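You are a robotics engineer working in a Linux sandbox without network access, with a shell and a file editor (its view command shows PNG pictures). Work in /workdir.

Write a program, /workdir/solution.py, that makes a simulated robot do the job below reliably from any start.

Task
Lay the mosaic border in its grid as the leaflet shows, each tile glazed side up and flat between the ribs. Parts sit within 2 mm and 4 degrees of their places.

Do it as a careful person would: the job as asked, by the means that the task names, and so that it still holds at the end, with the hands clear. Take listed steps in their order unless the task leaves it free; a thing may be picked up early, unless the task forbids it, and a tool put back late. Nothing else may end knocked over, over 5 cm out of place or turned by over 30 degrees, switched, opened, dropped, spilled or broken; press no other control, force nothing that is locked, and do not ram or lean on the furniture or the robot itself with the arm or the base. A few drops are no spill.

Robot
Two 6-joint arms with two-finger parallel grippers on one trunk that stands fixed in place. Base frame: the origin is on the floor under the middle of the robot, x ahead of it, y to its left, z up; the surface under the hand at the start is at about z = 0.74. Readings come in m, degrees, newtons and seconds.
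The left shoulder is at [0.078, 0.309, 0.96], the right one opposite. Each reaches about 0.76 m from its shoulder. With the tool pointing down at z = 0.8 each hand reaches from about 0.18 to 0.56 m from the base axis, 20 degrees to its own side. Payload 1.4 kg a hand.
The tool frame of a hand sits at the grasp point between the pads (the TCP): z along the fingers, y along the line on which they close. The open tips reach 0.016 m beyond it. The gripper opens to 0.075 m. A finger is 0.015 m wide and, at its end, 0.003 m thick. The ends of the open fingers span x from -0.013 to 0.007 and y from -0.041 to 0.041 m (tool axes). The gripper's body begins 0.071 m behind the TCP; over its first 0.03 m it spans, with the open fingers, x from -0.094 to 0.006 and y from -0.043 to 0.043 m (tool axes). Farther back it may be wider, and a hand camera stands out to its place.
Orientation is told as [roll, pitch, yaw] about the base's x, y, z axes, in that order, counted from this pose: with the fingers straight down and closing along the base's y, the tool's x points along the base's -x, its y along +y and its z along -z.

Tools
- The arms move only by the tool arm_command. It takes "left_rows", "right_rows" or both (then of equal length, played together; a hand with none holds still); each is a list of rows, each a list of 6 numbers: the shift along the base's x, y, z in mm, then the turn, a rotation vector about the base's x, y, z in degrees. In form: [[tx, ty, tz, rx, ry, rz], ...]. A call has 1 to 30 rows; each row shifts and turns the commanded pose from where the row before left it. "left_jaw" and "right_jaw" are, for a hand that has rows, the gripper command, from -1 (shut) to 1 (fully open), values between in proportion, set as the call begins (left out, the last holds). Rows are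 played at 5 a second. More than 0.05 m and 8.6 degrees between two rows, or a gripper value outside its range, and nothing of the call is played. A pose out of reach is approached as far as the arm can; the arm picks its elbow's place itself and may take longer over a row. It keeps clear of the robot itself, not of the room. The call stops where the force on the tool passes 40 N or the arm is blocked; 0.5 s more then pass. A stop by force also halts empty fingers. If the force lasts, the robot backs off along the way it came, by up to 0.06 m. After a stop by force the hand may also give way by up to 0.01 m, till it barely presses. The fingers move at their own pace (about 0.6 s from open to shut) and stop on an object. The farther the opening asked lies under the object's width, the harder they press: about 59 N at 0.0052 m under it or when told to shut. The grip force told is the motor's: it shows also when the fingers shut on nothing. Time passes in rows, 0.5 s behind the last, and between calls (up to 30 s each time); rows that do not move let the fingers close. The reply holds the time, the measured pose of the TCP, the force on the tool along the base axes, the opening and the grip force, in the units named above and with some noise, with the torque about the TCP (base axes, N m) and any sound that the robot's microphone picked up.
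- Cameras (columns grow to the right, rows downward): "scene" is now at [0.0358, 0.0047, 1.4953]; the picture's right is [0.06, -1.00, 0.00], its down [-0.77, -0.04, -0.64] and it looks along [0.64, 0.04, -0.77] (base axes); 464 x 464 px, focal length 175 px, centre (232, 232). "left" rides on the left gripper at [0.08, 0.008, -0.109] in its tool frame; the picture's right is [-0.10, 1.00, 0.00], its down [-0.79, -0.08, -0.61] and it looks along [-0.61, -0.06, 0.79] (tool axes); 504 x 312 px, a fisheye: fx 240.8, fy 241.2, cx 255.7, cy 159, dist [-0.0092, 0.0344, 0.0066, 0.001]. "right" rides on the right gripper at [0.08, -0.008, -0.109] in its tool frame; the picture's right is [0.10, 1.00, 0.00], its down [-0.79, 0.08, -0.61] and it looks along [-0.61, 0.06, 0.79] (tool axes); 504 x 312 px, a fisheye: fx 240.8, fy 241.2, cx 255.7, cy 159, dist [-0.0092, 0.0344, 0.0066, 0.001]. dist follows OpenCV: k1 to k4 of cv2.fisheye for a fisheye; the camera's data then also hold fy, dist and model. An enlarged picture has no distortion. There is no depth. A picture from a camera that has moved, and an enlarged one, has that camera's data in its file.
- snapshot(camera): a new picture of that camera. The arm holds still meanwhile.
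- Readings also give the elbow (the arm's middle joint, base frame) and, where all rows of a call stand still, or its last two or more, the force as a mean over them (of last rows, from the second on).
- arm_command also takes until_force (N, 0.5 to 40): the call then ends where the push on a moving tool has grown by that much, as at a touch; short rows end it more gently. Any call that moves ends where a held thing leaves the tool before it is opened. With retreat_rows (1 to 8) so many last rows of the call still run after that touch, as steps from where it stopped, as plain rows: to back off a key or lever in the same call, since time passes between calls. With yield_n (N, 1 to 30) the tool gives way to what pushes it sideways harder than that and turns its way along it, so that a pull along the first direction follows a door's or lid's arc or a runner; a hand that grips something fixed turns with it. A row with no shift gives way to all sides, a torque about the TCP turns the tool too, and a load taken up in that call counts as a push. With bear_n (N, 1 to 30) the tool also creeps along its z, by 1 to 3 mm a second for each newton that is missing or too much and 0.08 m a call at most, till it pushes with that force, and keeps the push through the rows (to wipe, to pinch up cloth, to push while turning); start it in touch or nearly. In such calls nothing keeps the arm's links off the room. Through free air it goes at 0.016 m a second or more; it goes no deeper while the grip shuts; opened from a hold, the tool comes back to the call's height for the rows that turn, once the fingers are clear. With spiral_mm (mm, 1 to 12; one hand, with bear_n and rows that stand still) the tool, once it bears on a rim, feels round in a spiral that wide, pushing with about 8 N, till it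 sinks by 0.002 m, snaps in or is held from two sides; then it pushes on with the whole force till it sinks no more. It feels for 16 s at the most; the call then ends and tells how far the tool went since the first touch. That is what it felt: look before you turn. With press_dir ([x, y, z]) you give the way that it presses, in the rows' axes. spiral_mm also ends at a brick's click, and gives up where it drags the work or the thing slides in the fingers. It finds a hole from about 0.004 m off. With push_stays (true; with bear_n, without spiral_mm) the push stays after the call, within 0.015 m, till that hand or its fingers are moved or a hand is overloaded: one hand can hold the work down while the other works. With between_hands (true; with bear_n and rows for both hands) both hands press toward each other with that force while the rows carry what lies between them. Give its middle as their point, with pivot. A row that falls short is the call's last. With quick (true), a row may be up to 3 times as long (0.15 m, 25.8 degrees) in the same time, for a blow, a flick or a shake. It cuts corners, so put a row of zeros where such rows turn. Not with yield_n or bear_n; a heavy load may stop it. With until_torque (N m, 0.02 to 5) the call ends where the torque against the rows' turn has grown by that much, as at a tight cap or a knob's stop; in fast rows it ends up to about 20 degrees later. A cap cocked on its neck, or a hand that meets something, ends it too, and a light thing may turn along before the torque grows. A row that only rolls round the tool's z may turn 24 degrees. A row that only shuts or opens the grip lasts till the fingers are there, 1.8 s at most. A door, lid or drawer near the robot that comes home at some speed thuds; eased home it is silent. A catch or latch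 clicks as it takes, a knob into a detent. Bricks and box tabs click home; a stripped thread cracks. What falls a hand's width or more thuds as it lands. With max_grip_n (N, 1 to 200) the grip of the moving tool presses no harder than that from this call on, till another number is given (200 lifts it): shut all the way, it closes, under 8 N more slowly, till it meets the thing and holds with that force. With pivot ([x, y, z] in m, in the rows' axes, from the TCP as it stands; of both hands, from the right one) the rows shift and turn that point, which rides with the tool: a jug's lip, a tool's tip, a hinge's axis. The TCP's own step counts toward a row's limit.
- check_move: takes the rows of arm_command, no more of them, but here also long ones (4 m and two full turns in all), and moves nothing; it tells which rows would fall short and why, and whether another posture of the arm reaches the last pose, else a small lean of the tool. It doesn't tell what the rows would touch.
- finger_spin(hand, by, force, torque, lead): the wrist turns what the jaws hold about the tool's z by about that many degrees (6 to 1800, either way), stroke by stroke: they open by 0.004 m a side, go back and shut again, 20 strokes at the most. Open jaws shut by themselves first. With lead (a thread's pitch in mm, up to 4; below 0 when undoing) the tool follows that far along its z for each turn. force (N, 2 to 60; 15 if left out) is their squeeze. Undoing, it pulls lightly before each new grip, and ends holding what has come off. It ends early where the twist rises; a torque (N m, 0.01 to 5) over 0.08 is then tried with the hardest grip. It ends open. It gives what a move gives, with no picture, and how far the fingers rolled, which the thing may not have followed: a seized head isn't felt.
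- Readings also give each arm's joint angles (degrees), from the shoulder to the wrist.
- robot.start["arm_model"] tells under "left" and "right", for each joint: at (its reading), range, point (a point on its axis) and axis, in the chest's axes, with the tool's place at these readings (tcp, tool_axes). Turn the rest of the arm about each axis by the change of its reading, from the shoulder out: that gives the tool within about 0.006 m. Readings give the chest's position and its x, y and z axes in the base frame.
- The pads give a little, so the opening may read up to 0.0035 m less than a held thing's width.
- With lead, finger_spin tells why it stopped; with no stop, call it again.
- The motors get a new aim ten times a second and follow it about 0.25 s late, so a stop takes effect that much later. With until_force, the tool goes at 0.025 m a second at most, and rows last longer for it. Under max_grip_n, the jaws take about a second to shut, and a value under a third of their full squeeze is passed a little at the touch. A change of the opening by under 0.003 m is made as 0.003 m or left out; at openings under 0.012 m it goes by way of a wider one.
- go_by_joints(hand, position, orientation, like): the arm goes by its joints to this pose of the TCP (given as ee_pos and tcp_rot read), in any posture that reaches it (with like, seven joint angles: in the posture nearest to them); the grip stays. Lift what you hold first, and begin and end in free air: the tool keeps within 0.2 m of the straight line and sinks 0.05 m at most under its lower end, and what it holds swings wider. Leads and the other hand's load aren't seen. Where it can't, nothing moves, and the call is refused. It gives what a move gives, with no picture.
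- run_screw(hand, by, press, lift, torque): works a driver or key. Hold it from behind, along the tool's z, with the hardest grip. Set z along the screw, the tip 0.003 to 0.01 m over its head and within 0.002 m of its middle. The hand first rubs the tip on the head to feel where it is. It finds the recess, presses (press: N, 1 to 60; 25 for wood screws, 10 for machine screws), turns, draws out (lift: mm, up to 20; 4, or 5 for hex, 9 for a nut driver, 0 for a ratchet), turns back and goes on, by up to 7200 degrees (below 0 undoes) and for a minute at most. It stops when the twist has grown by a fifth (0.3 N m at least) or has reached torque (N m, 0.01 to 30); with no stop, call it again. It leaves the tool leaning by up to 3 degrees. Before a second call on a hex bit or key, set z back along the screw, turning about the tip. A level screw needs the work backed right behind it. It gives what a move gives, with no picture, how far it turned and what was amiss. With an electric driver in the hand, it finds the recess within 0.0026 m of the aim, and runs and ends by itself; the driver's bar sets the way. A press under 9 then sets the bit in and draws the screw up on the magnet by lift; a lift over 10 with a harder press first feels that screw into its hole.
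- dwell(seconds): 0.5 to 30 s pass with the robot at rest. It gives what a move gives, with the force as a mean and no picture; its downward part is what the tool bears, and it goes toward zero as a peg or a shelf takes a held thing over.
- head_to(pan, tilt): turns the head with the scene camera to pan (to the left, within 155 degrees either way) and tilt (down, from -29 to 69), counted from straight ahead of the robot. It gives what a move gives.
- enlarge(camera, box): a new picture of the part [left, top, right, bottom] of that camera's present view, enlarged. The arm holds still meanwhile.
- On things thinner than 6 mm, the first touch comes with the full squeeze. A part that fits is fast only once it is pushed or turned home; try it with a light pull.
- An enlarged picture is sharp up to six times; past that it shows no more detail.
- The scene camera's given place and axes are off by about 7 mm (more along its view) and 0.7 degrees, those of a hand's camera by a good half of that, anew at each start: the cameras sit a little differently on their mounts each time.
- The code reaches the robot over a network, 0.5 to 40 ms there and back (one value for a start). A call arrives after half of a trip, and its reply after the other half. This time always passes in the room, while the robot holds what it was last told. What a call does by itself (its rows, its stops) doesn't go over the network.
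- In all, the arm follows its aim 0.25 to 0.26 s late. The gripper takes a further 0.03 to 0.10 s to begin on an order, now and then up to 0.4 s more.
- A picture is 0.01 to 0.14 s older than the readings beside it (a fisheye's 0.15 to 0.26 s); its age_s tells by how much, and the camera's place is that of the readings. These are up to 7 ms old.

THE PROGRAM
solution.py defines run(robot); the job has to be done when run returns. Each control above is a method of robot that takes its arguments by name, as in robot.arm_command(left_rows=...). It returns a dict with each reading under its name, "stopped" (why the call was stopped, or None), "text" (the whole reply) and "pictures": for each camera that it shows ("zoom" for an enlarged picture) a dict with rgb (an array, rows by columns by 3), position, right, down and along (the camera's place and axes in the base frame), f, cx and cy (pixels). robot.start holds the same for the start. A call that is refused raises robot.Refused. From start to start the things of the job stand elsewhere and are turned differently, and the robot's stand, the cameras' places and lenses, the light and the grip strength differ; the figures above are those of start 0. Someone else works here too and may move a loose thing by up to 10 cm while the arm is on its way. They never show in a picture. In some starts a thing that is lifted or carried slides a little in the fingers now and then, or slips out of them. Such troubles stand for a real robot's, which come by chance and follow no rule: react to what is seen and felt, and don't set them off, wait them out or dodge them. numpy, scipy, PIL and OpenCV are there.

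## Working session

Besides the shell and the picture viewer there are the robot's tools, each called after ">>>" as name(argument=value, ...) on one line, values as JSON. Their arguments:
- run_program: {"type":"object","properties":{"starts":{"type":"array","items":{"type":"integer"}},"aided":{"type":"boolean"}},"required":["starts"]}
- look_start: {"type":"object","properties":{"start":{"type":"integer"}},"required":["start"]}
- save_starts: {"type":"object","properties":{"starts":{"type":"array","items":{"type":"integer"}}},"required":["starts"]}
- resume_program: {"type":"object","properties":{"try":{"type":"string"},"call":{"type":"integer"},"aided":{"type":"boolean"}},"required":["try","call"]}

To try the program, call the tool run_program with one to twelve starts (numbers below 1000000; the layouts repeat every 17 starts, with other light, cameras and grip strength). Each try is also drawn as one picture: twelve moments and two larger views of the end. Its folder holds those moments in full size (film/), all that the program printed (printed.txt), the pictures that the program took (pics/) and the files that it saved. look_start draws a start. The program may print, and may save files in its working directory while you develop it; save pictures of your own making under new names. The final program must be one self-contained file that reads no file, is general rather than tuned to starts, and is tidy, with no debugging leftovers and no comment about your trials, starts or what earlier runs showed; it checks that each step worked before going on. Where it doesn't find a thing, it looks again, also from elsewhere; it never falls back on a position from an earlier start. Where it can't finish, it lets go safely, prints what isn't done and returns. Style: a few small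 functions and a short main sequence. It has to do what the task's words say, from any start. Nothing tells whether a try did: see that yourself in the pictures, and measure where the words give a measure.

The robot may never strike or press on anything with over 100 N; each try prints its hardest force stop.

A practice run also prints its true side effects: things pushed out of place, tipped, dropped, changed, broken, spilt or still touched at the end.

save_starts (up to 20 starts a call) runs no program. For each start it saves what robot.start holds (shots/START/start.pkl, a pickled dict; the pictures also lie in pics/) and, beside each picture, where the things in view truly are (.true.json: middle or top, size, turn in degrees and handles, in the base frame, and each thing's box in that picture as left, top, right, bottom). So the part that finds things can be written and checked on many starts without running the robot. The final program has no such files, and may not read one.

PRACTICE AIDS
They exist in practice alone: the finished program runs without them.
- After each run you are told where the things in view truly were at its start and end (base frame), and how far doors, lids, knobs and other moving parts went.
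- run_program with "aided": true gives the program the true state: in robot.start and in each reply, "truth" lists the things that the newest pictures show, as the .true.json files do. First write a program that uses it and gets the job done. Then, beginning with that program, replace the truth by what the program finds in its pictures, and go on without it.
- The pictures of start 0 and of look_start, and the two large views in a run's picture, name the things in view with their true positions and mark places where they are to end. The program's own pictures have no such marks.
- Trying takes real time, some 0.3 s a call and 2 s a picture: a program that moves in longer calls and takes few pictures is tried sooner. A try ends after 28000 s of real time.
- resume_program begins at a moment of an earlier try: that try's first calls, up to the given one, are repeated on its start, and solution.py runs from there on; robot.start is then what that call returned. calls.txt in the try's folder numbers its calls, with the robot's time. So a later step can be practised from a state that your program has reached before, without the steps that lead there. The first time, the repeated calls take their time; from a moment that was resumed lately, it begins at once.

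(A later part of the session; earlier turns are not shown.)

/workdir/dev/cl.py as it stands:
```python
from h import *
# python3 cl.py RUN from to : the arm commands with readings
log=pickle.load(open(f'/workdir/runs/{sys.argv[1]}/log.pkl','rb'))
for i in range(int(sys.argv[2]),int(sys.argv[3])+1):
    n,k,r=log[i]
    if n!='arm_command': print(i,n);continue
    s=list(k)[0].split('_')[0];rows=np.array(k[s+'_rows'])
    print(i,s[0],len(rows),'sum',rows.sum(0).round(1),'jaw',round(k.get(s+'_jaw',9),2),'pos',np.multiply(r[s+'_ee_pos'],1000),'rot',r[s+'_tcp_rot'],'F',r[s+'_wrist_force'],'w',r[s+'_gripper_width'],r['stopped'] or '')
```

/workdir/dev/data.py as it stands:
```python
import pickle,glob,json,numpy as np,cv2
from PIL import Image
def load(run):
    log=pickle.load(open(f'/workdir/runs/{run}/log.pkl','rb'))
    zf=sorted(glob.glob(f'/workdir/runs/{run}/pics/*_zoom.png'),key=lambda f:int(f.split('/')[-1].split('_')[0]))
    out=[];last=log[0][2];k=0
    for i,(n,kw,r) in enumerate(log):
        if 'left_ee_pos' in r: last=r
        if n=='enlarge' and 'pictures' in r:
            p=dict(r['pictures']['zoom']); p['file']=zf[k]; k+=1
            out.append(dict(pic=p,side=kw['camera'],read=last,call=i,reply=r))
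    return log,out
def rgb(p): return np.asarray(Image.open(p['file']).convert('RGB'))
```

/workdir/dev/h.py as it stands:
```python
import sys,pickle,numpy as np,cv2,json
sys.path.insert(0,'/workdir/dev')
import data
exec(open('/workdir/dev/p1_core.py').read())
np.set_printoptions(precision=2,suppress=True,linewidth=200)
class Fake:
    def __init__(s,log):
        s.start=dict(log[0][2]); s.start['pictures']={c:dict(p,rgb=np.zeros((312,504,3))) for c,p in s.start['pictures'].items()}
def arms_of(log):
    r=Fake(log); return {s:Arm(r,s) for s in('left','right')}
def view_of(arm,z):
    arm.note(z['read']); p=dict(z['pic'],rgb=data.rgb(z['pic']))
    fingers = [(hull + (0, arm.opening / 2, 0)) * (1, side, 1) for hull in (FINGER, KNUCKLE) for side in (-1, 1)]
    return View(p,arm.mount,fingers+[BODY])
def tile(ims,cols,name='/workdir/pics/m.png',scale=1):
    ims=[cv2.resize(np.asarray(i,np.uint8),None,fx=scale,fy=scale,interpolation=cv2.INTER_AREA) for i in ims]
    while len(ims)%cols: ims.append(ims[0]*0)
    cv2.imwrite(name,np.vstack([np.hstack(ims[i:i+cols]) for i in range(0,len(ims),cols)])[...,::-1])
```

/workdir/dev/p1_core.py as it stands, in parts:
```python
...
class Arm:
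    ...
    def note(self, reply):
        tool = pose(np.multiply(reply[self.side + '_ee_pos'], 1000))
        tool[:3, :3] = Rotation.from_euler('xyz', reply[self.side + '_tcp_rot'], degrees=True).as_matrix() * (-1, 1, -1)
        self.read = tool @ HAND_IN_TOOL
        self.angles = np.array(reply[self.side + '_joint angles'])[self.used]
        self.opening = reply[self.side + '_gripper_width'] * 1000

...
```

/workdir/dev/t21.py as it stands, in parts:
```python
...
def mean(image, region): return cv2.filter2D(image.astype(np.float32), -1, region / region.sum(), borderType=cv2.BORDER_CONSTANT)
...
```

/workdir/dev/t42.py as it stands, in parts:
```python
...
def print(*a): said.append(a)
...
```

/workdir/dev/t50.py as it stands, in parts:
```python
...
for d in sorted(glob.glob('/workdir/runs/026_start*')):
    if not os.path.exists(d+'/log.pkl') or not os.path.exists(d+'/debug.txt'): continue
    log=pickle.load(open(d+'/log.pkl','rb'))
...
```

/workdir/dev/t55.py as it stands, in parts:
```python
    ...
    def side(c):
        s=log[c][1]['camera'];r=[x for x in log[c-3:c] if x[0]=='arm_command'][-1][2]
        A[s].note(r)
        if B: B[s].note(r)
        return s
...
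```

```bash
cd /workdir/dev; for x in "201 622 634" "201 696 706" "202 176 190" "206 376 388" "201 160 183"; do set -- $x; echo == $x; awk -v a=$2 -v b=$3 '$1>=a && $1<=b' ../runs/026_start$1/debug.txt | cut -c1-150; python3 cl.py 026_start$1 $2 $3 | grep -v enlarge | cut -c1-190; done
```

```text
== 201 622 634
622    held [ 0.72  0.1  -0.89  0.19 -0.83  0.44] 0.96 0.23
622    grid [ 1.22  1.34 -0.01  0.05  0.06  0.04] 0.77
622    steer 0 [ 0.75  0.66  0.76 -0.05  0.04 -0.08]
624    held [ 0.2  -0.01 -0.1  -0.04 -0.03  0.  ] 0.79 0.11
624    grid [ 1.6   2.   -0.36  0.06  0.03  0.08] 0.78
624    steer 0 [-0.9  -0.91  0.71 -0.27 -0.13 -0.24]
626    held [ 0.42 -0.07 -0.42 -0.04 -0.36 -0.03] 0.84 0.1
626    grid [ 1.68  2.14 -0.19  0.06  0.1   0.03] 0.76
626    steer 0 [ 1.27 -0.66  0.44 -0.06 -0.    0.02]
628    held [ 0.63  0.12 -0.76  0.21 -0.75  0.47] 0.95 0.23
628    grid [ 1.47  2.07 -0.2   0.02  0.1   0.11] 0.74
628    steer 0 [-0.2   0.76 -0.64 -0.03 -0.01  0.14]
630    held [ 0.32 -0.05 -0.31 -0.03 -0.3   0.1 ] 0.88 0.08
630    grid [ 1.68  1.87 -0.18  0.05  0.05  0.05] 0.8
630    steer 0 [-0.09 -0.5   0.34  0.14 -0.07  0.02]
623 l 11 sum [ 0.5  0.4  0.5 -0.   0.  -0. ] jaw 9 pos [435.7  42.2 787.4] rot [-1.5, -2.7, -0.1] F [-0.6, 0.4, -0.4] w 0.0217 
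625 l 11 sum [-0.6 -0.5  0.4 -0.2 -0.1 -0.1] jaw 9 pos [433.4  41.8 787.5] rot [-1.7, -2.9, -0.3] F [-1.3, 0.3, 1.1] w 0.0217 
627 l 11 sum [ 0.8 -0.4  0.3 -0.  -0.   0. ] jaw 9 pos [435.1  40.5 788.6] rot [-1.7, -2.9, -0.5] F [0.2, 0.5, -0.4] w 0.0217 
629 l 11 sum [-0.1  0.5 -0.4 -0.  -0.   0.1] jaw 9 pos [434.8  42.  787.6] rot [-1.9, -2.8, -0.3] F [-0.7, 0.7, 0.4] w 0.0217 
631 l 4 sum [0. 0. 0. 0. 0. 0.] jaw -0.29 pos [435.6  39.7 787.1] rot [-2.0, -2.9, -0.3] F [-1.4, 1.4, 1.2] w 0.0266 
632 l 5 sum [ 0.   0.  36.5  0.   0.   0. ] jaw 9 pos [434.6  40.1 821.5] rot [-1.9, -2.7, -0.4] F [0.9, -0.8, -2.0] w 0.0266 
633 l 9 sum [-35.2   4.4 -14.6   0.7 -30.1   0.4] jaw 9 pos [398.7  45.6 808.3] rot [-1.1, -33.0, 0.1] F [0.4, 0.3, 0.4] w 0.0266 
634 l 4 sum [0. 0. 0. 0. 0. 0.] jaw 1.0 pos [399.4  45.4 808.5] rot [-1.2, -33.0, 0.2] F [-1.0, 1.6, -0.9] w 0.0749 
== 201 696 706
697    tile [ 5.59  3.97 -2.76 -0.15  0.09  0.1 ] 0.74 tips 33.0 yellow
697    steer 20 [ 2.52  0.27 -9.97 -0.61  0.13  0.1 ]
699    tile [-0.11  0.39 -2.83 -0.22 -0.07  0.08] 0.69 tips 24.1 yellow
699    steer 20 [ 0.88  0.36 -1.07  0.11  0.02  0.06]
701    tile [-0.99 -0.03 -1.83 -0.22  0.08 -0.35] 0.61 tips 3.1 yellow
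701    steer 0 [-0.42  2.01 -0.1  -0.25  0.05 -0.26]
702    touch 1.2950562679484392
703    touch 2.895077764839698
704    width 46.7 height -14.9
705    tile [ 2.16  0.28  0.    0.   -0.01  0.59] 0.62 tips -0.0 yellow
696 r 12 sum [ -0.1  -0.  -10.1  -0.    0.    0. ] jaw 9 pos [ 583.5 -136.7  805.9] rot [0.7, -28.4, 4.6] F [-2.0, 0.0, 1.1] w 0.0619 
698 r 12 sum [  2.4   0.5 -10.1  -0.6   0.1   0.1] jaw 9 pos [ 584.9 -136.1  796.8] rot [-0.2, -28.4, 5.1] F [0.3, 0.6, 0.1] w 0.0619 
700 r 13 sum [  0.7   0.3 -21.2   0.1   0.    0.1] jaw 9 pos [ 585.2 -138.   776.7] rot [0.2, -28.3, 4.9] F [0.0, 0.8, -0.2] w 0.0619 
702 r 6 sum [ 0.  0. -6.  0.  0.  0.] jaw 9 pos [ 585.1 -137.2  772. ] rot [0.0, -28.1, 5.0] F [-3.0, -0.5, 3.6] w 0.0619 
703 r 4 sum [ 0.  0. -3.  0.  0.  0.] jaw 9 pos [ 585.2 -138.   770.6] rot [-0.1, -28.1, 5.0] F [-2.5, 0.0, 8.2] w 0.0619 
704 r 4 sum [0. 0. 0. 0. 0. 0.] jaw -1.0 pos [ 586.5 -138.3  770.8] rot [-0.3, -28.5, 5.0] F [-2.8, -1.0, 7.5] w 0.0467 
706 r 6 sum [ 0.   0.  59.4  0.   0.   0. ] jaw 9 pos [ 585.3 -137.5  820.4] rot [-0.3, -28.1, 5.1] F [0.9, 0.6, -1.8] w 0.0467 
== 202 176 190
179    held [-0.24 -0.14  0.29  0.42  0.44  0.33] 0.67 0.17
179    grid [ 0.59 -2.42  0.65  0.04  0.33 -0.  ] 0.77
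179    steer 10 [-0.9   2.7  -0.83 -0.23 -0.75 -0.21]
181    held [ 0.4   0.06 -0.13  0.62  0.18  0.67] 0.67 0.28
181    grid [ 0.57 -2.26  0.71 -0.06  0.13  0.01] 0.77
181    steer 0 [ 0.87 -0.45 -0.32  0.17  0.36 -0.21]
183    held [ 0.17 -0.    0.01  0.68  0.34  0.77] 0.65 0.32
183    grid [ 0.53 -2.28  0.4  -0.01  0.17  0.07] 0.76
183    steer 0 [-0.68  0.2   0.32  0.13 -0.06  0.24]
185    held [ 0.39  0.04 -0.13  0.59  0.22  0.63] 0.72 0.26
185    grid [ 0.69 -2.45  0.74 -0.08  0.21  0.01] 0.73
185    steer 0 [ 0.02 -0.35  0.93 -0.09 -0.02 -0.12]
190    grid [ 0.75 -2.27  0.99 -0.12  0.19  0.03] 0.7
176 r 6 sum [ 0.   0.  49.6  0.   0.   0. ] jaw 9 pos [ 583.3 -165.6  808. ] rot [0.7, -26.3, 3.2] F [-0.1, -0.1, -0.6] w 0.047 
177 r 7 sum [-97.7  76.5  -2.9   0.7   0.1  -3.2] jaw 9 pos [485.7 -90.5 808.7] rot [1.4, -26.2, 0.3] F [0.9, 1.2, -1.3] w 0.0466 
178 r 10 sum [ 0.  0. -8. -0. -0.  0.] jaw 9 pos [485.6 -90.7 801.9] rot [1.6, -26.3, -0.3] F [-1.4, -1.0, -0.6] w 0.0466 
180 r 10 sum [ -1.2   2.9 -10.8  -0.2  -0.7  -0.2] jaw 9 pos [483.4 -87.6 791.4] rot [1.3, -27.2, -0.2] F [-0.7, -0.7, -0.1] w 0.0466 
182 r 11 sum [ 1.  -0.5 -0.4  0.2  0.4 -0.2] jaw 9 pos [485.1 -88.3 791. ] rot [1.3, -26.8, -0.7] F [0.6, 1.1, -0.2] w 0.0466 
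184 r 11 sum [-0.4  0.1  0.2  0.1 -0.   0.1] jaw 9 pos [484.2 -87.7 790.1] rot [1.6, -26.9, -0.4] F [-2.3, -0.4, -0.7] w 0.0466 
186 r 4 sum [0. 0. 0. 0. 0. 0.] jaw 0.38 pos [485.8 -88.9 790.7] rot [1.0, -26.8, -0.5] F [-0.5, -1.8, 0.1] w 0.0518 
187 r 4 sum [ 0.   0.  34.9  0.   0.   0. ] jaw 9 pos [486.5 -88.3 824. ] rot [1.1, -27.0, -0.6] F [0.2, -1.5, -1.0] w 0.0518 
188 r 5 sum [-28.   -1.7 -10.4   0.1  -9.5   0.6] jaw 9 pos [456.5 -88.8 817.5] rot [2.0, -36.4, -0.3] F [-0.4, -0.8, 0.0] w 0.0518 
189 r 4 sum [0. 0. 0. 0. 0. 0.] jaw 1.0 pos [456.  -88.6 817. ] rot [1.8, -36.5, -0.1] F [-1.3, -0.9, 1.2] w 0.0747 
== 206 376 388
376    tile [ 1.28 -0.15  0.    0.    0.   -0.13] 0.67 tips -0.0 
380    held [ 0.41  0.01 -0.19  0.06 -0.07 -0.1 ] 0.78 0.08
380    grid [0.24 0.77 1.33 0.07 0.11 0.19] 0.78
380    steer 10 [ 0.96  0.11 -4.7  -0.08 -0.04  0.39]
382    held [ 0.56  0.05 -0.32 -0.    0.02 -0.24] 0.68 0.14
382    grid [0.3  0.72 1.19 0.11 0.07 0.18] 0.78
382    steer 0 [-0.1   0.95 -0.91  0.22  0.03 -0.24]
384    held [ 0.5   0.14 -0.29  0.2   0.06  0.08] 0.68 0.18
384    grid [0.32 0.52 0.97 0.13 0.06 0.15] 0.84
384    steer 0 [ 0.02 -0.08  1.14  0.11  0.22  0.14]
377 l 6 sum [ 0.   0.  51.6  0.   0.   0. ] jaw 9 pos [581.6  74.7 813.7] rot [-0.6, -27.0, -2.5] F [2.0, -0.4, -1.4] w 0.0468 
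378 l 8 sum [-150.9  -26.2   -2.2   -0.8   -0.5    3.4] jaw 9 pos [430.9  49.2 813.1] rot [-1.6, -27.2, 1.2] F [0.8, -1.0, -0.4] w 0.0468 
379 l 10 sum [-0.  0. -8.  0.  0.  0.] jaw 9 pos [430.8  49.9 805.5] rot [-1.4, -27.2, 1.0] F [0.6, -1.0, 0.1] w 0.0468 
381 l 10 sum [  0.9   0.2 -14.8  -0.1  -0.    0.4] jaw 9 pos [431.7  49.2 791.8] rot [-1.8, -27.2, 1.8] F [-0.3, 0.5, 0.5] w 0.0468 
383 l 11 sum [-0.1  0.9 -0.9  0.2  0.  -0.2] jaw 9 pos [431.5  50.4 790. ] rot [-1.7, -27.4, 1.4] F [-0.3, -0.2, 0.4] w 0.0468 
385 l 4 sum [0. 0. 0. 0. 0. 0.] jaw 0.38 pos [432.1  48.2 790.5] rot [-2.0, -27.8, 1.9] F [-0.9, 1.7, 0.1] w 0.0518 
386 l 5 sum [ 0.   0.  39.8  0.   0.   0. ] jaw 9 pos [432.6  48.6 827. ] rot [-1.8, -27.6, 1.8] F [0.1, -0.2, 0.4] w 0.0518 
387 l 5 sum [-28.8  -1.4 -10.3  -0.5 -10.1  -0.8] jaw 9 pos [403.1  48.  819.2] rot [-2.4, -37.6, 1.0] F [0.5, 0.0, 1.0] w 0.0518 
388 l 4 sum [0. 0. 0. 0. 0. 0.] jaw 1.0 pos [403.8  47.5 819.3] rot [-2.6, -37.5, 1.3] F [-0.1, 0.6, 0.2] w 0.075 
== 201 160 183
160    touch 4.541390251849066
161    width 21.7 height -11.6
162    tile [ 0.85  0.01 -0.    0.    0.   -0.25] 0.62 tips 0.0 red
166    held [-0.12 -0.33  0.41  0.19  0.59 -0.21] 0.69 0.33
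166    grid [ 1.1   1.34  0.63 -0.16  0.01  0.18] 0.78
166    steer 10 [ 0.47 -1.43 -3.71  0.38 -0.29  0.16]
168    held [ 0.44  0.22 -0.45  0.12 -0.13 -0.16] 0.71 0.26
168    grid [ 1.01  1.6   1.12 -0.15 -0.01  0.22] 0.81
168    steer 0 [-0.7  -0.07 -0.32  0.1   0.37 -0.11]
170    held [ 0.32  0.2  -0.23  0.17  0.2  -0.08] 0.67 0.23
170    grid [ 0.88  0.87  1.02 -0.16  0.01  0.1 ] 0.75
170    steer 0 [ 1.13  0.8   0.76  0.   -0.04  0.1 ]
172    held [ 0.29  0.34 -0.19  0.22  0.22 -0.23] 0.66 0.37
172    grid [ 1.07  1.47  1.13 -0.12 -0.07  0.21] 0.86
172    steer 0 [ 0.44 -1.43 -0.85  0.05 -0.08  0.  ]
174    held [ 0.48  0.22 -0.55  0.09 -0.33 -0.1 ] 0.7 0.26
174    grid [ 1.01  1.38  0.95 -0.07 -0.02  0.19] 0.83
174    steer 0 [-0.12  1.13  0.05 -0.09  0.08  0.12]
176    held [ 0.47  0.19 -0.5  -0.18 -0.36 -0.09] 0.65 0.23
176    grid [ 1.22  1.07  0.77 -0.24  0.06  0.17] 0.72
176    steer 0 [-0.25 -0.39  0.5  -0.02 -0.1  -0.18]
181    grid [ 0.66 -0.02  0.94  0.06 -0.   -0.14] 0.71
182 LAID 1 (-1, 0) 0.53 0.9 ('truth', [0.487, 0.169, 0.766], 90.0, 6)
160 l 4 sum [ 0.  0. -3.  0.  0.  0.] jaw 9 pos [413.8 403.3 762.8] rot [-2.4, -4.7, -9.7] F [-1.7, -0.3, 9.9] w 0.0369 
161 l 4 sum [0. 0. 0. 0. 0. 0.] jaw -1.0 pos [414.6 405.  762.9] rot [-1.6, -4.5, -9.8] F [0.3, 1.3, 10.4] w 0.0217 
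163 l 6 sum [ 0.   0.  50.3  0.   0.   0. ] jaw 9 pos [412.2 404.  806.6] rot [-1.7, -4.5, -9.6] F [0.9, -0.5, -1.3] w 0.0217 
164 l 11 sum [  71.3 -233.2   -1.2    0.7    2.1    9.3] jaw 9 pos [485.7 169.3 806.7] rot [-1.7, -2.9, -0.8] F [-1.6, 1.6, 0.0] w 0.0217 
165 l 10 sum [ 0.1 -0.  -8.   0.   0.   0. ] jaw 9 pos [485.2 170.3 800.4] rot [-1.6, -2.6, -0.5] F [0.1, -0.1, 0.4] w 0.0217 
167 l 10 sum [  0.5  -1.5 -13.8   0.4  -0.3   0.2] jaw 9 pos [486.4 168.5 786.5] rot [-1.3, -3.2, -0.3] F [0.3, 0.8, 0.4] w 0.0217 
169 l 11 sum [-0.6 -0.1 -0.3  0.1  0.4 -0.1] jaw 9 pos [484.8 168.2 785.5] rot [-1.2, -2.8, -0.4] F [0.6, -0.1, 0.2] w 0.0217 
171 l 11 sum [ 0.7  0.5  0.5  0.  -0.   0.1] jaw 9 pos [485.3 169.8 787. ] rot [-1.3, -2.7, -0.4] F [-0.1, 0.1, -0.3] w 0.0217 
173 l 11 sum [ 0.3 -0.9 -0.5  0.  -0.   0. ] jaw 9 pos [485.9 167.3 786.3] rot [-1.2, -2.9, -0.5] F [1.3, 0.3, -0.2] w 0.0217 
175 l 11 sum [-0.1  0.7  0.  -0.1  0.   0.1] jaw 9 pos [485.8 169.1 786. ] rot [-1.1, -2.8, -0.2] F [0.5, 0.0, 0.0] w 0.0217 
177 l 4 sum [0. 0. 0. 0. 0. 0.] jaw -0.29 pos [485.9 168.5 785.2] rot [-1.3, -2.7, -0.1] F [-0.9, 1.0, 0.9] w 0.0266 
178 l 5 sum [ 0.   0.  38.1  0.   0.   0. ] jaw 9 pos [484.8 168.2 819.9] rot [-1.2, -2.3, -0.2] F [0.8, 0.7, -1.3] w 0.0266 
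179 l 9 sum [-29.1   0.3 -13.8  -0.3 -30.9  -0.1] jaw 9 pos [455.3 169.7 808.6] rot [-1.4, -33.3, -0.1] F [0.3, 0.3, 0.7] w 0.0266 
180 l 4 sum [0. 0. 0. 0. 0. 0.] jaw 1.0 pos [454.5 170.5 807.5] rot [-1.4, -33.5, 0.0] F [0.8, -0.6, 0.0] w 0.0749 
183 l 2 sum [ 0.   0.  11.5  0.   0.   0. ] jaw 9 pos [455.6 169.6 818.7] rot [-1.5, -33.7, -0.1] F [0.0, 1.3, -1.4] w 0.0749 
```

```bash
cd /workdir/dev; cat > t58.py <<'E'
from h import *
import glob
rel=[];free=[];still=[]
for d in sorted(glob.glob('/workdir/runs/02[56]_start*')):
    log=pickle.load(open(d+'/log.pkl','rb'));prev=log[0][2]
    for i,(n,k,r) in enumerate(log):
        if n!='arm_command' or 'refused' in r: continue
        s=list(k)[0].split('_')[0];rows=np.array(k[s+'_rows'])
        if not rows.any():
            dp=np.subtract(r[s+'_ee_pos'],prev[s+'_ee_pos'])*1000;dw=(r[s+'_gripper_width']-prev[s+'_gripper_width'])*1000
            if prev[s+'_grip_force']>20 and 3<dw<7: rel.append((*dp,r['clock']-prev['clock']))
            elif prev[s+'_grip_force']<5 and r[s+'_grip_force']<5 and abs(dw)>3 and r[s+'_ee_pos'][2]>.785: free.append((*dp,r['clock']-prev['clock']))
            elif abs(dw)<1: still.append((*dp,0))
        prev=r
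for nm,a in(('release',rel),('free',free),('still',still)):
    a=np.array(a);print(nm,len(a),'mean',a.mean(0),'std',a.std(0),'xy norm pct',np.percentile(np.hypot(a[:,0],a[:,1]),[25,50,75,90,100]))
print(np.array(still))
E
python3 t58.py
```

```text
release 152 mean [ 0.35 -0.12 -0.39  2.03] std [0.68 0.72 0.81 0.12] xy norm pct [0.36 0.71 1.21 1.51 4.32]
free 431 mean [ 0.   -0.05 -0.47  1.57] std [0.7  0.62 0.96 0.13] xy norm pct [0.36 0.64 1.04 1.42 4.46]
still 56 mean [ 0.01 -0.03 -0.03  0.  ] std [0.16 0.19 0.21 0.  ] xy norm pct [0.   0.05 0.1  0.14 1.48]
[[-0.7 -1.3 -1.3  0. ]
 [ 0.   0.   0.   0. ]
 [-0.1  0.  -0.1  0. ]
 [ 0.   0.  -0.1  0. ]
 [-0.1  0.  -0.1  0. ]
 [ 0.   0.   0.   0. ]
 [ 0.   0.   0.   0. ]
 [ 0.   0.   0.   0. ]
 [ 0.3  0.1  0.1  0. ]
 [ 0.   0.   0.   0. ]
 [ 0.1  0.   0.   0. ]
 [ 0.1  0.   0.   0. ]
 [ 0.   0.   0.   0. ]
 [ 0.   0.   0.   0. ]
 [ 0.   0.   0.1  0. ]
 [ 0.7 -0.5  0.6  0. ]
 [-0.1  0.   0.   0. ]
 [ 0.   0.   0.1  0. ]
 [ 0.1 -0.1  0.   0. ]
 [-0.1  0.  -0.1  0. ]
 [ 0.   0.  -0.1  0. ]
 [-0.1  0.  -0.1  0. ]
 [ 0.1  0.   0.   0. ]
 [ 0.1  0.   0.   0. ]
 [ 0.   0.1  0.   0. ]
 [-0.1  0.1 -0.2  0. ]
 [ 0.   0.   0.1  0. ]
 [ 0.1  0.   0.1  0. ]
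 [ 0.1 -0.1  0.2  0. ]
 [ 0.   0.   0.1  0. ]
 [-0.1  0.   0.1  0. ]
 [ 0.   0.   0.   0. ]
 [ 0.   0.   0.   0. ]
 [ 0.1  0.   0.   0. ]
 [ 0.   0.   0.   0. ]
 [ 0.1 -0.1  0.   0. ]
 [ 0.   0.   0.   0. ]
 [ 0.   0.  -0.1  0. ]
 [ 0.   0.  -0.1  0. ]
 [ 0.1  0.   0.   0. ]
 [ 0.   0.   0.   0. ]
 [-0.3  0.2 -0.4  0. ]
 [ 0.   0.  -0.1  0. ]
 [ 0.   0.1  0.   0. ]
 [ 0.   0.   0.   0. ]
 [-0.1  0.   0.   0. ]
 [ 0.   0.   0.   0. ]
 [ 0.   0.   0.   0. ]
 [ 0.   0.   0.   0. ]
 [ 0.1  0.   0.   0. ]
 [ 0.   0.  -0.1  0. ]
 [ 0.  -0.1 -0.1  0. ]
 [-0.1  0.  -0.1  0. ]
 [ 0.   0.   0.   0. ]
 [ 0.   0.   0.   0. ]
 [ 0.1  0.   0.   0. ]]
```

>>> run_program(starts=[207,208,209,210,211,212,213,214,215,216], aided=true)

```text
start 207: the program ran to its end; ended at 1061 s after 671 calls; force stops 0; side effects: none; picture: runs/027_start207/film.png
truly, at the start (base frame, m): mosaic grid middle [0.46, 0.08, 0.756], turned -90.0 degrees; square mosaic tile middle [0.505, -0.142, 0.754], turned -89.0 degrees; narrow mosaic tile middle [0.445, 0.389, 0.754], turned -69.0 degrees; square mosaic tile middle [0.589, -0.224, 0.754], turned -91.0 degrees; narrow mosaic tile middle [0.505, 0.302, 0.754], turned -86.0 degrees; square mosaic tile middle [0.587, -0.02, 0.754], turned -87.0 degrees; narrow mosaic tile middle [0.421, -0.224, 0.754], turned -87.0 degrees; square mosaic tile middle [0.505, -0.224, 0.754], turned -91.0 degrees; narrow mosaic tile middle [0.589, 0.302, 0.754], turned -90.0 degrees; square mosaic tile middle [0.518, 0.373, 0.754], turned 105.0 degrees; square mosaic tile middle [0.587, 0.18, 0.754], turned -94.0 degrees; narrow mosaic tile middle [0.421, -0.142, 0.754], turned -90.0 degrees; square mosaic tile middle [0.421, 0.302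, 0.754], turned -92.0 degrees; narrow mosaic tile middle [0.587, 0.08, 0.754], turned -87.0 degrees; square mosaic tile middle [0.589, 0.384, 0.754], turned -93.0 degrees; square mosaic tile middle [0.589, -0.142, 0.754], turned -89.0 degrees
truly, at the end (base frame, m): mosaic grid middle [0.46, 0.08, 0.756], turned -90.0 degrees; square mosaic tile middle [0.438, 0.08, 0.764], turned -90.0 degrees; narrow mosaic tile middle [0.489, 0.169, 0.764], turned -91.0 degrees; square mosaic tile middle [0.438, 0.207, 0.764], turned -90.0 degrees; narrow mosaic tile middle [0.489, 0.093, 0.764], turned -90.0 degrees; square mosaic tile middle [0.438, 0.004, 0.764], turned -90.0 degrees; narrow mosaic tile middle [0.489, 0.017, 0.764], turned -90.0 degrees; square mosaic tile middle [0.489, -0.022, 0.764], turned -90.0 degrees; narrow mosaic tile middle [0.489, -0.06, 0.764], turned -90.0 degrees; square mosaic tile middle [0.489, 0.131, 0.764], turned 90.0 degrees; square mosaic tile middle [0.438, 0.157, 0.764], turned -90.0 degrees; narrow mosaic tile middle [0.438, 0.119, 0.764], turned -90.0 degrees; square mosaic tile middle [0.489, 0.208, 0.764], turned -90.0 degrees; narrow mosaic tile middle [0.438, 0.042, 0.764], turned -90.0 degrees; square mosaic tile middle [0.489, 0.054, 0.764], turned -90.0 degrees; square mosaic tile middle [0.438, -0.047, 0.764], turned -90.0 degrees
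LEAFLET True
TILES 14 Counter({('square', 'red'): 1})
The border is laid.

start 208: the program ran to its end; ended at 1278 s after 773 calls; force stops 0; side effects: none; picture: runs/027_start208/film.png
truly, at the start (base frame, m): mosaic grid middle [0.464, 0.124, 0.756], turned -92.0 degrees; square mosaic tile middle [0.501, -0.099, 0.754], turned -91.0 degrees; narrow mosaic tile middle [0.435, 0.429, 0.754], turned -94.0 degrees; square mosaic tile middle [0.582, -0.184, 0.754], turned -92.0 degrees; narrow mosaic tile middle [0.516, 0.345, 0.754], turned -88.0 degrees; square mosaic tile middle [0.587, 0.02, 0.754], turned -89.0 degrees; narrow mosaic tile middle [0.414, -0.178, 0.754], turned -89.0 degrees; square mosaic tile middle [0.498, -0.181, 0.754], turned -93.0 degrees; narrow mosaic tile middle [0.61, 0.351, 0.754], turned 121.0 degrees; square mosaic tile middle [0.519, 0.427, 0.754], turned -91.0 degrees; square mosaic tile middle [0.594, 0.22, 0.754], turned -95.0 degrees; narrow mosaic tile middle [0.43, -0.094, 0.754], turned -44.0 degrees; square mosaic tile middle [0.432, 0.347, 0.754], turned -94.0 degrees; narrow mosaic tile middle [0.591, 0.12, 0.754], turned -89.0 degrees; square mosaic tile middle [0.603, 0.424, 0.754], turned -95.0 degrees; square mosaic tile middle [0.585, -0.102, 0.754], turned -90.0 degrees
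truly, at the end (base frame, m): mosaic grid middle [0.464, 0.126, 0.756], turned -92.0 degrees; square mosaic tile middle [0.442, 0.126, 0.764], turned -92.0 degrees; narrow mosaic tile middle [0.495, 0.214, 0.764], turned -92.0 degrees; square mosaic tile middle [0.446, 0.254, 0.764], turned -92.0 degrees; narrow mosaic tile middle [0.493, 0.137, 0.764], turned -92.0 degrees; square mosaic tile middle [0.492, 0.099, 0.764], turned -92.0 degrees; narrow mosaic tile middle [0.491, 0.062, 0.764], turned -92.0 degrees; square mosaic tile middle [0.49, 0.023, 0.764], turned -92.0 degrees; narrow mosaic tile middle [0.488, -0.016, 0.764], turned 88.0 degrees; square mosaic tile middle [0.494, 0.176, 0.764], turned -92.0 degrees; square mosaic tile middle [0.444, 0.203, 0.764], turned -92.0 degrees; narrow mosaic tile middle [0.443, 0.164, 0.764], turned 88.0 degrees; square mosaic tile middle [0.497, 0.252, 0.764], turned -92.0 degrees; narrow mosaic tile middle [0.441, 0.088, 0.764], turned -92.0 degrees; square mosaic tile middle [0.439, 0.05, 0.764], turned -92.0 degrees; square mosaic tile middle [0.438, -0.001, 0.764], turned -92.0 degrees
LEAFLET True
TILES 15 Counter({('square', 'red'): 1})
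The border is laid.

start 209: the program ran to its end; ended at 956 s after 600 calls; force stops 0; side effects: none; picture: runs/027_start209/film.png
truly, at the start (base frame, m): mosaic grid middle [0.46, -0.02, 0.756], turned -90.0 degrees; square mosaic tile middle [0.505, -0.242, 0.754], turned -89.0 degrees; narrow mosaic tile middle [0.401, 0.267, 0.754], turned 30.0 degrees; square mosaic tile middle [0.589, -0.324, 0.754], turned -91.0 degrees; narrow mosaic tile middle [0.505, 0.202, 0.754], turned -86.0 degrees; square mosaic tile middle [0.587, -0.12, 0.754], turned -87.0 degrees; narrow mosaic tile middle [0.403, -0.342, 0.754], turned 0.0 degrees; square mosaic tile middle [0.505, -0.324, 0.754], turned -91.0 degrees; narrow mosaic tile middle [0.589, 0.202, 0.754], turned -90.0 degrees; square mosaic tile middle [0.505, 0.284, 0.754], turned -89.0 degrees; square mosaic tile middle [0.587, 0.08, 0.754], turned -94.0 degrees; narrow mosaic tile middle [0.421, -0.242, 0.754], turned -90.0 degrees; square mosaic tile middle [0.421, 0.202, 0.754], turned -92.0 degrees; narrow mosaic tile middle [0.569, -0.028, 0.754], turned 9.0 degrees; square mosaic tile middle [0.589, 0.284, 0.754], turned -93.0 degrees; square mosaic tile middle [0.589, -0.242, 0.754], turned -89.0 degrees
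truly, at the end (base frame, m): mosaic grid middle [0.461, -0.019, 0.756], turned -90.0 degrees; square mosaic tile middle [0.438, -0.02, 0.764], turned -90.0 degrees; narrow mosaic tile middle [0.489, 0.069, 0.764], turned 90.0 degrees; square mosaic tile middle [0.438, 0.108, 0.764], turned -90.0 degrees; narrow mosaic tile middle [0.489, -0.007, 0.764], turned -90.0 degrees; square mosaic tile middle [0.489, -0.045, 0.764], turned -90.0 degrees; narrow mosaic tile middle [0.489, -0.083, 0.764], turned -90.0 degrees; square mosaic tile middle [0.489, -0.121, 0.764], turned -90.0 degrees; narrow mosaic tile middle [0.489, -0.16, 0.764], turned -90.0 degrees; square mosaic tile middle [0.489, 0.032, 0.764], turned -90.0 degrees; square mosaic tile middle [0.438, 0.057, 0.764], turned -90.0 degrees; narrow mosaic tile middle [0.438, 0.018, 0.764], turned -89.0 degrees; square mosaic tile middle [0.489, 0.108, 0.764], turned -90.0 degrees; narrow mosaic tile middle [0.438, -0.058, 0.764], turned -89.0 degrees; square mosaic tile middle [0.438, -0.096, 0.764], turned -90.0 degrees; square mosaic tile middle [0.439, -0.147, 0.764], turned -90.0 degrees
LEAFLET True
TILES 15 Counter()
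The border is laid.

start 210: the program ran to its end; ended at 875 s after 544 calls; force stops 0; side effects: none; picture: runs/027_start210/film.png
truly, at the start (base frame, m): mosaic grid middle [0.46, 0.03, 0.756], turned -90.0 degrees; square mosaic tile middle [0.505, -0.192, 0.754], turned -89.0 degrees; narrow mosaic tile middle [0.421, 0.334, 0.754], turned -92.0 degrees; square mosaic tile middle [0.589, -0.274, 0.754], turned -91.0 degrees; narrow mosaic tile middle [0.496, 0.235, 0.754], turned -169.0 degrees; square mosaic tile middle [0.587, -0.07, 0.754], turned -87.0 degrees; narrow mosaic tile middle [0.421, -0.274, 0.754], turned -87.0 degrees; square mosaic tile middle [0.505, -0.274, 0.754], turned -91.0 degrees; narrow mosaic tile middle [0.589, 0.252, 0.754], turned -90.0 degrees; square mosaic tile middle [0.493, 0.351, 0.754], turned 109.0 degrees; square mosaic tile middle [0.574, 0.131, 0.754], turned 0.0 degrees; narrow mosaic tile middle [0.41, -0.202, 0.754], turned 6.0 degrees; square mosaic tile middle [0.421, 0.252, 0.754], turned -92.0 degrees; narrow mosaic tile middle [0.587, 0.03, 0.754], turned -87.0 degrees; square mosaic tile middle [0.589, 0.334, 0.754], turned -93.0 degrees; square mosaic tile middle [0.589, -0.192, 0.754], turned -89.0 degrees
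truly, at the end (base frame, m): mosaic grid middle [0.46, 0.03, 0.756], turned -90.0 degrees; square mosaic tile middle [0.438, 0.03, 0.764], turned -90.0 degrees; narrow mosaic tile middle [0.489, 0.119, 0.764], turned -91.0 degrees; square mosaic tile middle [0.438, 0.158, 0.764], turned -90.0 degrees; narrow mosaic tile middle [0.489, 0.043, 0.764], turned -90.0 degrees; square mosaic tile middle [0.489, 0.004, 0.764], turned -90.0 degrees; narrow mosaic tile middle [0.488, -0.033, 0.764], turned -90.0 degrees; square mosaic tile middle [0.489, -0.072, 0.764], turned -90.0 degrees; narrow mosaic tile middle [0.489, -0.11, 0.764], turned -90.0 degrees; square mosaic tile middle [0.489, 0.081, 0.764], turned 90.0 degrees; square mosaic tile middle [0.437, 0.106, 0.764], turned 0.0 degrees; narrow mosaic tile middle [0.438, 0.069, 0.764], turned 90.0 degrees; square mosaic tile middle [0.489, 0.158, 0.764], turned -91.0 degrees; narrow mosaic tile middle [0.438, -0.008, 0.764], turned -90.0 degrees; square mosaic tile middle [0.438, -0.046, 0.764], turned -90.0 degrees; square mosaic tile middle [0.438, -0.098, 0.764], turned -90.0 degrees
LEAFLET True
TILES 15 Counter()
The border is laid.

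start 211: the program ran to its end; ended at 894 s after 552 calls; force stops 0; side effects: none; picture: runs/027_start211/film.png
truly, at the start (base frame, m): mosaic grid middle [0.459, -0.015, 0.756], turned -92.0 degrees; square mosaic tile middle [0.495, -0.239, 0.754], turned -91.0 degrees; narrow mosaic tile middle [0.432, 0.29, 0.754], turned -94.0 degrees; square mosaic tile middle [0.576, -0.324, 0.754], turned -93.0 degrees; narrow mosaic tile middle [0.513, 0.205, 0.754], turned -88.0 degrees; square mosaic tile middle [0.582, -0.1, 0.754], turned -122.0 degrees; narrow mosaic tile middle [0.408, -0.318, 0.754], turned -89.0 degrees; square mosaic tile middle [0.492, -0.321, 0.754], turned -93.0 degrees; narrow mosaic tile middle [0.596, 0.202, 0.754], turned -92.0 degrees; square mosaic tile middle [0.516, 0.287, 0.754], turned -91.0 degrees; square mosaic tile middle [0.59, 0.08, 0.754], turned -96.0 degrees; narrow mosaic tile middle [0.412, -0.236, 0.754], turned -92.0 degrees; square mosaic tile middle [0.429, 0.208, 0.754], turned -94.0 degrees; narrow mosaic tile middle [0.586, -0.02, 0.754], turned -89.0 degrees; square mosaic tile middle [0.612, 0.266, 0.754], turned -177.0 degrees; square mosaic tile middle [0.579, -0.242, 0.754], turned -91.0 degrees
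truly, at the end (base frame, m): mosaic grid middle [0.459, -0.014, 0.756], turned -92.0 degrees; square mosaic tile middle [0.437, -0.014, 0.764], turned -92.0 degrees; narrow mosaic tile middle [0.492, 0.073, 0.764], turned -92.0 degrees; square mosaic tile middle [0.442, 0.114, 0.764], turned -92.0 degrees; narrow mosaic tile middle [0.489, -0.003, 0.764], turned -92.0 degrees; square mosaic tile middle [0.434, -0.09, 0.764], turned 178.0 degrees; narrow mosaic tile middle [0.485, -0.079, 0.764], turned -92.0 degrees; square mosaic tile middle [0.484, -0.118, 0.764], turned -92.0 degrees; narrow mosaic tile middle [0.482, -0.155, 0.764], turned -92.0 degrees; square mosaic tile middle [0.49, 0.035, 0.764], turned -92.0 degrees; square mosaic tile middle [0.44, 0.063, 0.764], turned -92.0 degrees; narrow mosaic tile middle [0.439, 0.024, 0.764], turned -92.0 degrees; square mosaic tile middle [0.492, 0.111, 0.764], turned -92.0 degrees; narrow mosaic tile middle [0.436, -0.052, 0.764], turned -92.0 degrees; square mosaic tile middle [0.487, -0.041, 0.764], turned 178.0 degrees; square mosaic tile middle [0.432, -0.141, 0.764], turned -92.0 degrees
LEAFLET True
TILES 15 Counter()
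The border is laid.

start 212: the program ran to its end; ended at 1186 s after 729 calls; force stops 0; side effects: none; picture: runs/027_start212/film.png
truly, at the start (base frame, m): mosaic grid middle [0.46, -0.07, 0.756], turned -90.0 degrees; square mosaic tile middle [0.505, -0.292, 0.754], turned -89.0 degrees; narrow mosaic tile middle [0.41, 0.25, 0.754], turned 18.0 degrees; square mosaic tile middle [0.606, -0.361, 0.754], turned 67.0 degrees; narrow mosaic tile middle [0.505, 0.152, 0.754], turned -86.0 degrees; square mosaic tile middle [0.587, -0.17, 0.754], turned -87.0 degrees; narrow mosaic tile middle [0.421, -0.374, 0.754], turned -87.0 degrees; square mosaic tile middle [0.505, -0.374, 0.754], turned -91.0 degrees; narrow mosaic tile middle [0.589, 0.152, 0.754], turned -90.0 degrees; square mosaic tile middle [0.505, 0.234, 0.754], turned -89.0 degrees; square mosaic tile middle [0.587, 0.03, 0.754], turned -94.0 degrees; narrow mosaic tile middle [0.421, -0.292, 0.754], turned -90.0 degrees; square mosaic tile middle [0.421, 0.152, 0.754], turned -92.0 degrees; narrow mosaic tile middle [0.587, -0.07, 0.754], turned -87.0 degrees; square mosaic tile middle [0.589, 0.234, 0.754], turned -93.0 degrees; square mosaic tile middle [0.589, -0.292, 0.754], turned -89.0 degrees
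truly, at the end (base frame, m): mosaic grid middle [0.46, -0.069, 0.756], turned -90.0 degrees; square mosaic tile middle [0.437, -0.069, 0.764], turned -90.0 degrees; narrow mosaic tile middle [0.489, 0.02, 0.764], turned 90.0 degrees; square mosaic tile middle [0.438, 0.058, 0.764], turned 90.0 degrees; narrow mosaic tile middle [0.489, -0.056, 0.764], turned -90.0 degrees; square mosaic tile middle [0.489, -0.094, 0.764], turned -90.0 degrees; narrow mosaic tile middle [0.488, -0.133, 0.764], turned -90.0 degrees; square mosaic tile middle [0.489, -0.171, 0.764], turned -90.0 degrees; narrow mosaic tile middle [0.489, -0.209, 0.764], turned -90.0 degrees; square mosaic tile middle [0.488, -0.018, 0.764], turned -90.0 degrees; square mosaic tile middle [0.438, 0.008, 0.764], turned -90.0 degrees; narrow mosaic tile middle [0.438, -0.031, 0.764], turned -90.0 degrees; square mosaic tile middle [0.489, 0.058, 0.764], turned -90.0 degrees; narrow mosaic tile middle [0.438, -0.107, 0.764], turned -90.0 degrees; square mosaic tile middle [0.438, -0.146, 0.764], turned -90.0 degrees; square mosaic tile middle [0.438, -0.197, 0.764], turned -90.0 degrees
LEAFLET True
TILES 15 Counter()
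The border is laid.

start 213: the program ran to its end; ended at 969 s after 599 calls; force stops 0; side effects: none; picture: runs/027_start213/film.png
truly, at the start (base frame, m): mosaic grid middle [0.46, 0.08, 0.756], turned -90.0 degrees; square mosaic tile middle [0.505, -0.142, 0.754], turned -89.0 degrees; narrow mosaic tile middle [0.421, 0.384, 0.754], turned -92.0 degrees; square mosaic tile middle [0.589, -0.224, 0.754], turned -91.0 degrees; narrow mosaic tile middle [0.517, 0.312, 0.754], turned 86.0 degrees; square mosaic tile middle [0.587, -0.02, 0.754], turned -87.0 degrees; narrow mosaic tile middle [0.421, -0.224, 0.754], turned -87.0 degrees; square mosaic tile middle [0.505, -0.224, 0.754], turned -91.0 degrees; narrow mosaic tile middle [0.589, 0.302, 0.754], turned -90.0 degrees; square mosaic tile middle [0.505, 0.384, 0.754], turned -89.0 degrees; square mosaic tile middle [0.587, 0.18, 0.754], turned -94.0 degrees; narrow mosaic tile middle [0.421, -0.16, 0.754], turned -143.0 degrees; square mosaic tile middle [0.421, 0.302, 0.754], turned -92.0 degrees; narrow mosaic tile middle [0.587, 0.08, 0.754], turned -87.0 degrees; square mosaic tile middle [0.606, 0.393, 0.754], turned 155.0 degrees; square mosaic tile middle [0.605, -0.144, 0.754], turned -47.0 degrees
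truly, at the end (base frame, m): mosaic grid middle [0.46, 0.081, 0.756], turned -90.0 degrees; square mosaic tile middle [0.438, 0.08, 0.764], turned -90.0 degrees; narrow mosaic tile middle [0.489, 0.17, 0.764], turned -90.0 degrees; square mosaic tile middle [0.438, 0.208, 0.764], turned -90.0 degrees; narrow mosaic tile middle [0.489, 0.093, 0.764], turned 90.0 degrees; square mosaic tile middle [0.438, 0.005, 0.764], turned -90.0 degrees; narrow mosaic tile middle [0.489, 0.017, 0.764], turned -90.0 degrees; square mosaic tile middle [0.489, -0.022, 0.764], turned -90.0 degrees; narrow mosaic tile middle [0.489, -0.06, 0.764], turned -90.0 degrees; square mosaic tile middle [0.489, 0.131, 0.764], turned -90.0 degrees; square mosaic tile middle [0.438, 0.157, 0.764], turned -90.0 degrees; narrow mosaic tile middle [0.438, 0.118, 0.764], turned -90.0 degrees; square mosaic tile middle [0.489, 0.208, 0.764], turned -90.0 degrees; narrow mosaic tile middle [0.438, 0.042, 0.764], turned -90.0 degrees; square mosaic tile middle [0.489, 0.055, 0.764], turned -180.0 degrees; square mosaic tile middle [0.437, -0.047, 0.764], turned -90.0 degrees
LEAFLET True
TILES 15 Counter()
The border is laid.

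start 214: the program ran to its end; ended at 979 s after 604 calls; force stops 0; side effects: none; picture: runs/027_start214/film.png
truly, at the start (base frame, m): mosaic grid middle [0.46, -0.02, 0.756], turned -90.0 degrees; square mosaic tile middle [0.505, -0.242, 0.754], turned -89.0 degrees; narrow mosaic tile middle [0.421, 0.284, 0.754], turned -92.0 degrees; square mosaic tile middle [0.589, -0.324, 0.754], turned -91.0 degrees; narrow mosaic tile middle [0.523, 0.192, 0.754], turned -144.0 degrees; square mosaic tile middle [0.587, -0.12, 0.754], turned -87.0 degrees; narrow mosaic tile middle [0.438, -0.309, 0.754], turned 98.0 degrees; square mosaic tile middle [0.505, -0.324, 0.754], turned -91.0 degrees; narrow mosaic tile middle [0.609, 0.203, 0.754], turned -47.0 degrees; square mosaic tile middle [0.505, 0.284, 0.754], turned -89.0 degrees; square mosaic tile middle [0.587, 0.08, 0.754], turned -94.0 degrees; narrow mosaic tile middle [0.421, -0.242, 0.754], turned -90.0 degrees; square mosaic tile middle [0.421, 0.202, 0.754], turned -92.0 degrees; narrow mosaic tile middle [0.587, -0.02, 0.754], turned -87.0 degrees; square mosaic tile middle [0.589, 0.284, 0.754], turned -93.0 degrees; square mosaic tile middle [0.589, -0.242, 0.754], turned -89.0 degrees
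truly, at the end (base frame, m): mosaic grid middle [0.46, -0.019, 0.756], turned -90.0 degrees; square mosaic tile middle [0.438, -0.019, 0.764], turned -90.0 degrees; narrow mosaic tile middle [0.489, 0.07, 0.764], turned -90.0 degrees; square mosaic tile middle [0.438, 0.109, 0.764], turned -90.0 degrees; narrow mosaic tile middle [0.489, -0.007, 0.764], turned -90.0 degrees; square mosaic tile middle [0.489, -0.044, 0.764], turned -90.0 degrees; narrow mosaic tile middle [0.489, -0.083, 0.764], turned 90.0 degrees; square mosaic tile middle [0.489, -0.122, 0.764], turned -90.0 degrees; narrow mosaic tile middle [0.489, -0.159, 0.764], turned -90.0 degrees; square mosaic tile middle [0.489, 0.031, 0.764], turned -90.0 degrees; square mosaic tile middle [0.438, 0.057, 0.764], turned -90.0 degrees; narrow mosaic tile middle [0.438, 0.019, 0.764], turned -90.0 degrees; square mosaic tile middle [0.489, 0.108, 0.764], turned -90.0 degrees; narrow mosaic tile middle [0.438, -0.057, 0.764], turned -90.0 degrees; square mosaic tile middle [0.438, -0.096, 0.764], turned -90.0 degrees; square mosaic tile middle [0.438, -0.147, 0.764], turned -90.0 degrees
LEAFLET True
TILES 14 Counter({('square', 'yellow'): 1})
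The border is laid.

start 215: the program ran to its end; ended at 1178 s after 699 calls; force stops 0; side effects: none; picture: runs/027_start215/film.png
truly, at the start (base frame, m): mosaic grid middle [0.46, 0.13, 0.756], turned -90.0 degrees; square mosaic tile middle [0.505, -0.092, 0.754], turned -89.0 degrees; narrow mosaic tile middle [0.421, 0.434, 0.754], turned -92.0 degrees; square mosaic tile middle [0.589, -0.174, 0.754], turned -91.0 degrees; narrow mosaic tile middle [0.497, 0.353, 0.754], turned -87.0 degrees; square mosaic tile middle [0.58, 0.044, 0.754], turned 46.0 degrees; narrow mosaic tile middle [0.41, -0.175, 0.754], turned 32.0 degrees; square mosaic tile middle [0.505, -0.174, 0.754], turned -91.0 degrees; narrow mosaic tile middle [0.589, 0.352, 0.754], turned -90.0 degrees; square mosaic tile middle [0.505, 0.434, 0.754], turned -89.0 degrees; square mosaic tile middle [0.587, 0.23, 0.754], turned -94.0 degrees; narrow mosaic tile middle [0.421, -0.092, 0.754], turned -90.0 degrees; square mosaic tile middle [0.421, 0.352, 0.754], turned -92.0 degrees; narrow mosaic tile middle [0.594, 0.153, 0.754], turned 18.0 degrees; square mosaic tile middle [0.589, 0.434, 0.754], turned -93.0 degrees; square mosaic tile middle [0.589, -0.092, 0.754], turned -89.0 degrees
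truly, at the end (base frame, m): mosaic grid middle [0.461, 0.13, 0.756], turned -90.0 degrees; square mosaic tile middle [0.438, 0.131, 0.764], turned -90.0 degrees; narrow mosaic tile middle [0.489, 0.219, 0.764], turned -90.0 degrees; square mosaic tile middle [0.438, 0.258, 0.764], turned -90.0 degrees; narrow mosaic tile middle [0.489, 0.143, 0.764], turned -90.0 degrees; square mosaic tile middle [0.438, 0.054, 0.764], turned 90.0 degrees; narrow mosaic tile middle [0.489, 0.067, 0.764], turned 90.0 degrees; square mosaic tile middle [0.489, 0.029, 0.764], turned -90.0 degrees; narrow mosaic tile middle [0.489, -0.01, 0.764], turned -90.0 degrees; square mosaic tile middle [0.489, 0.181, 0.764], turned -90.0 degrees; square mosaic tile middle [0.438, 0.206, 0.764], turned -90.0 degrees; narrow mosaic tile middle [0.438, 0.168, 0.764], turned -90.0 degrees; square mosaic tile middle [0.489, 0.257, 0.764], turned -90.0 degrees; narrow mosaic tile middle [0.438, 0.092, 0.764], turned 90.0 degrees; square mosaic tile middle [0.489, 0.104, 0.764], turned -90.0 degrees; square mosaic tile middle [0.438, 0.003, 0.764], turned -90.0 degrees
LEAFLET True
TILES 15 Counter({('square', 'green'): 1})
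The border is laid.

start 216: the program ran to its end; ended at 1007 s after 623 calls; force stops 0; side effects: none; picture: runs/027_start216/film.png
truly, at the start (base frame, m): mosaic grid middle [0.46, -0.07, 0.756], turned -90.0 degrees; square mosaic tile middle [0.505, -0.292, 0.754], turned -89.0 degrees; narrow mosaic tile middle [0.421, 0.234, 0.754], turned -92.0 degrees; square mosaic tile middle [0.574, -0.387, 0.754], turned 74.0 degrees; narrow mosaic tile middle [0.505, 0.152, 0.754], turned -86.0 degrees; square mosaic tile middle [0.577, -0.153, 0.754], turned -117.0 degrees; narrow mosaic tile middle [0.421, -0.374, 0.754], turned -87.0 degrees; square mosaic tile middle [0.505, -0.374, 0.754], turned -91.0 degrees; narrow mosaic tile middle [0.589, 0.152, 0.754], turned -90.0 degrees; square mosaic tile middle [0.505, 0.234, 0.754], turned -89.0 degrees; square mosaic tile middle [0.577, 0.039, 0.754], turned -9.0 degrees; narrow mosaic tile middle [0.421, -0.292, 0.754], turned -90.0 degrees; square mosaic tile middle [0.421, 0.152, 0.754], turned -92.0 degrees; narrow mosaic tile middle [0.587, -0.07, 0.754], turned -87.0 degrees; square mosaic tile middle [0.589, 0.234, 0.754], turned -93.0 degrees; square mosaic tile middle [0.589, -0.292, 0.754], turned -89.0 degrees
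truly, at the end (base frame, m): mosaic grid middle [0.46, -0.07, 0.756], turned -90.0 degrees; square mosaic tile middle [0.438, -0.069, 0.764], turned -90.0 degrees; narrow mosaic tile middle [0.489, 0.02, 0.764], turned -90.0 degrees; square mosaic tile middle [0.438, 0.058, 0.764], turned 90.0 degrees; narrow mosaic tile middle [0.489, -0.057, 0.764], turned -90.0 degrees; square mosaic tile middle [0.489, -0.096, 0.764], turned -90.0 degrees; narrow mosaic tile middle [0.488, -0.134, 0.764], turned -90.0 degrees; square mosaic tile middle [0.489, -0.172, 0.764], turned -90.0 degrees; narrow mosaic tile middle [0.489, -0.21, 0.764], turned -90.0 degrees; square mosaic tile middle [0.489, -0.019, 0.764], turned -90.0 degrees; square mosaic tile middle [0.438, 0.006, 0.764], turned 0.0 degrees; narrow mosaic tile middle [0.438, -0.032, 0.764], turned -90.0 degrees; square mosaic tile middle [0.489, 0.058, 0.764], turned -90.0 degrees; narrow mosaic tile middle [0.438, -0.108, 0.764], turned -90.0 degrees; square mosaic tile middle [0.438, -0.147, 0.764], turned -90.0 degrees; square mosaic tile middle [0.438, -0.197, 0.764], turned -90.0 degrees
LEAFLET True
TILES 15 Counter()
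The border is laid.
```

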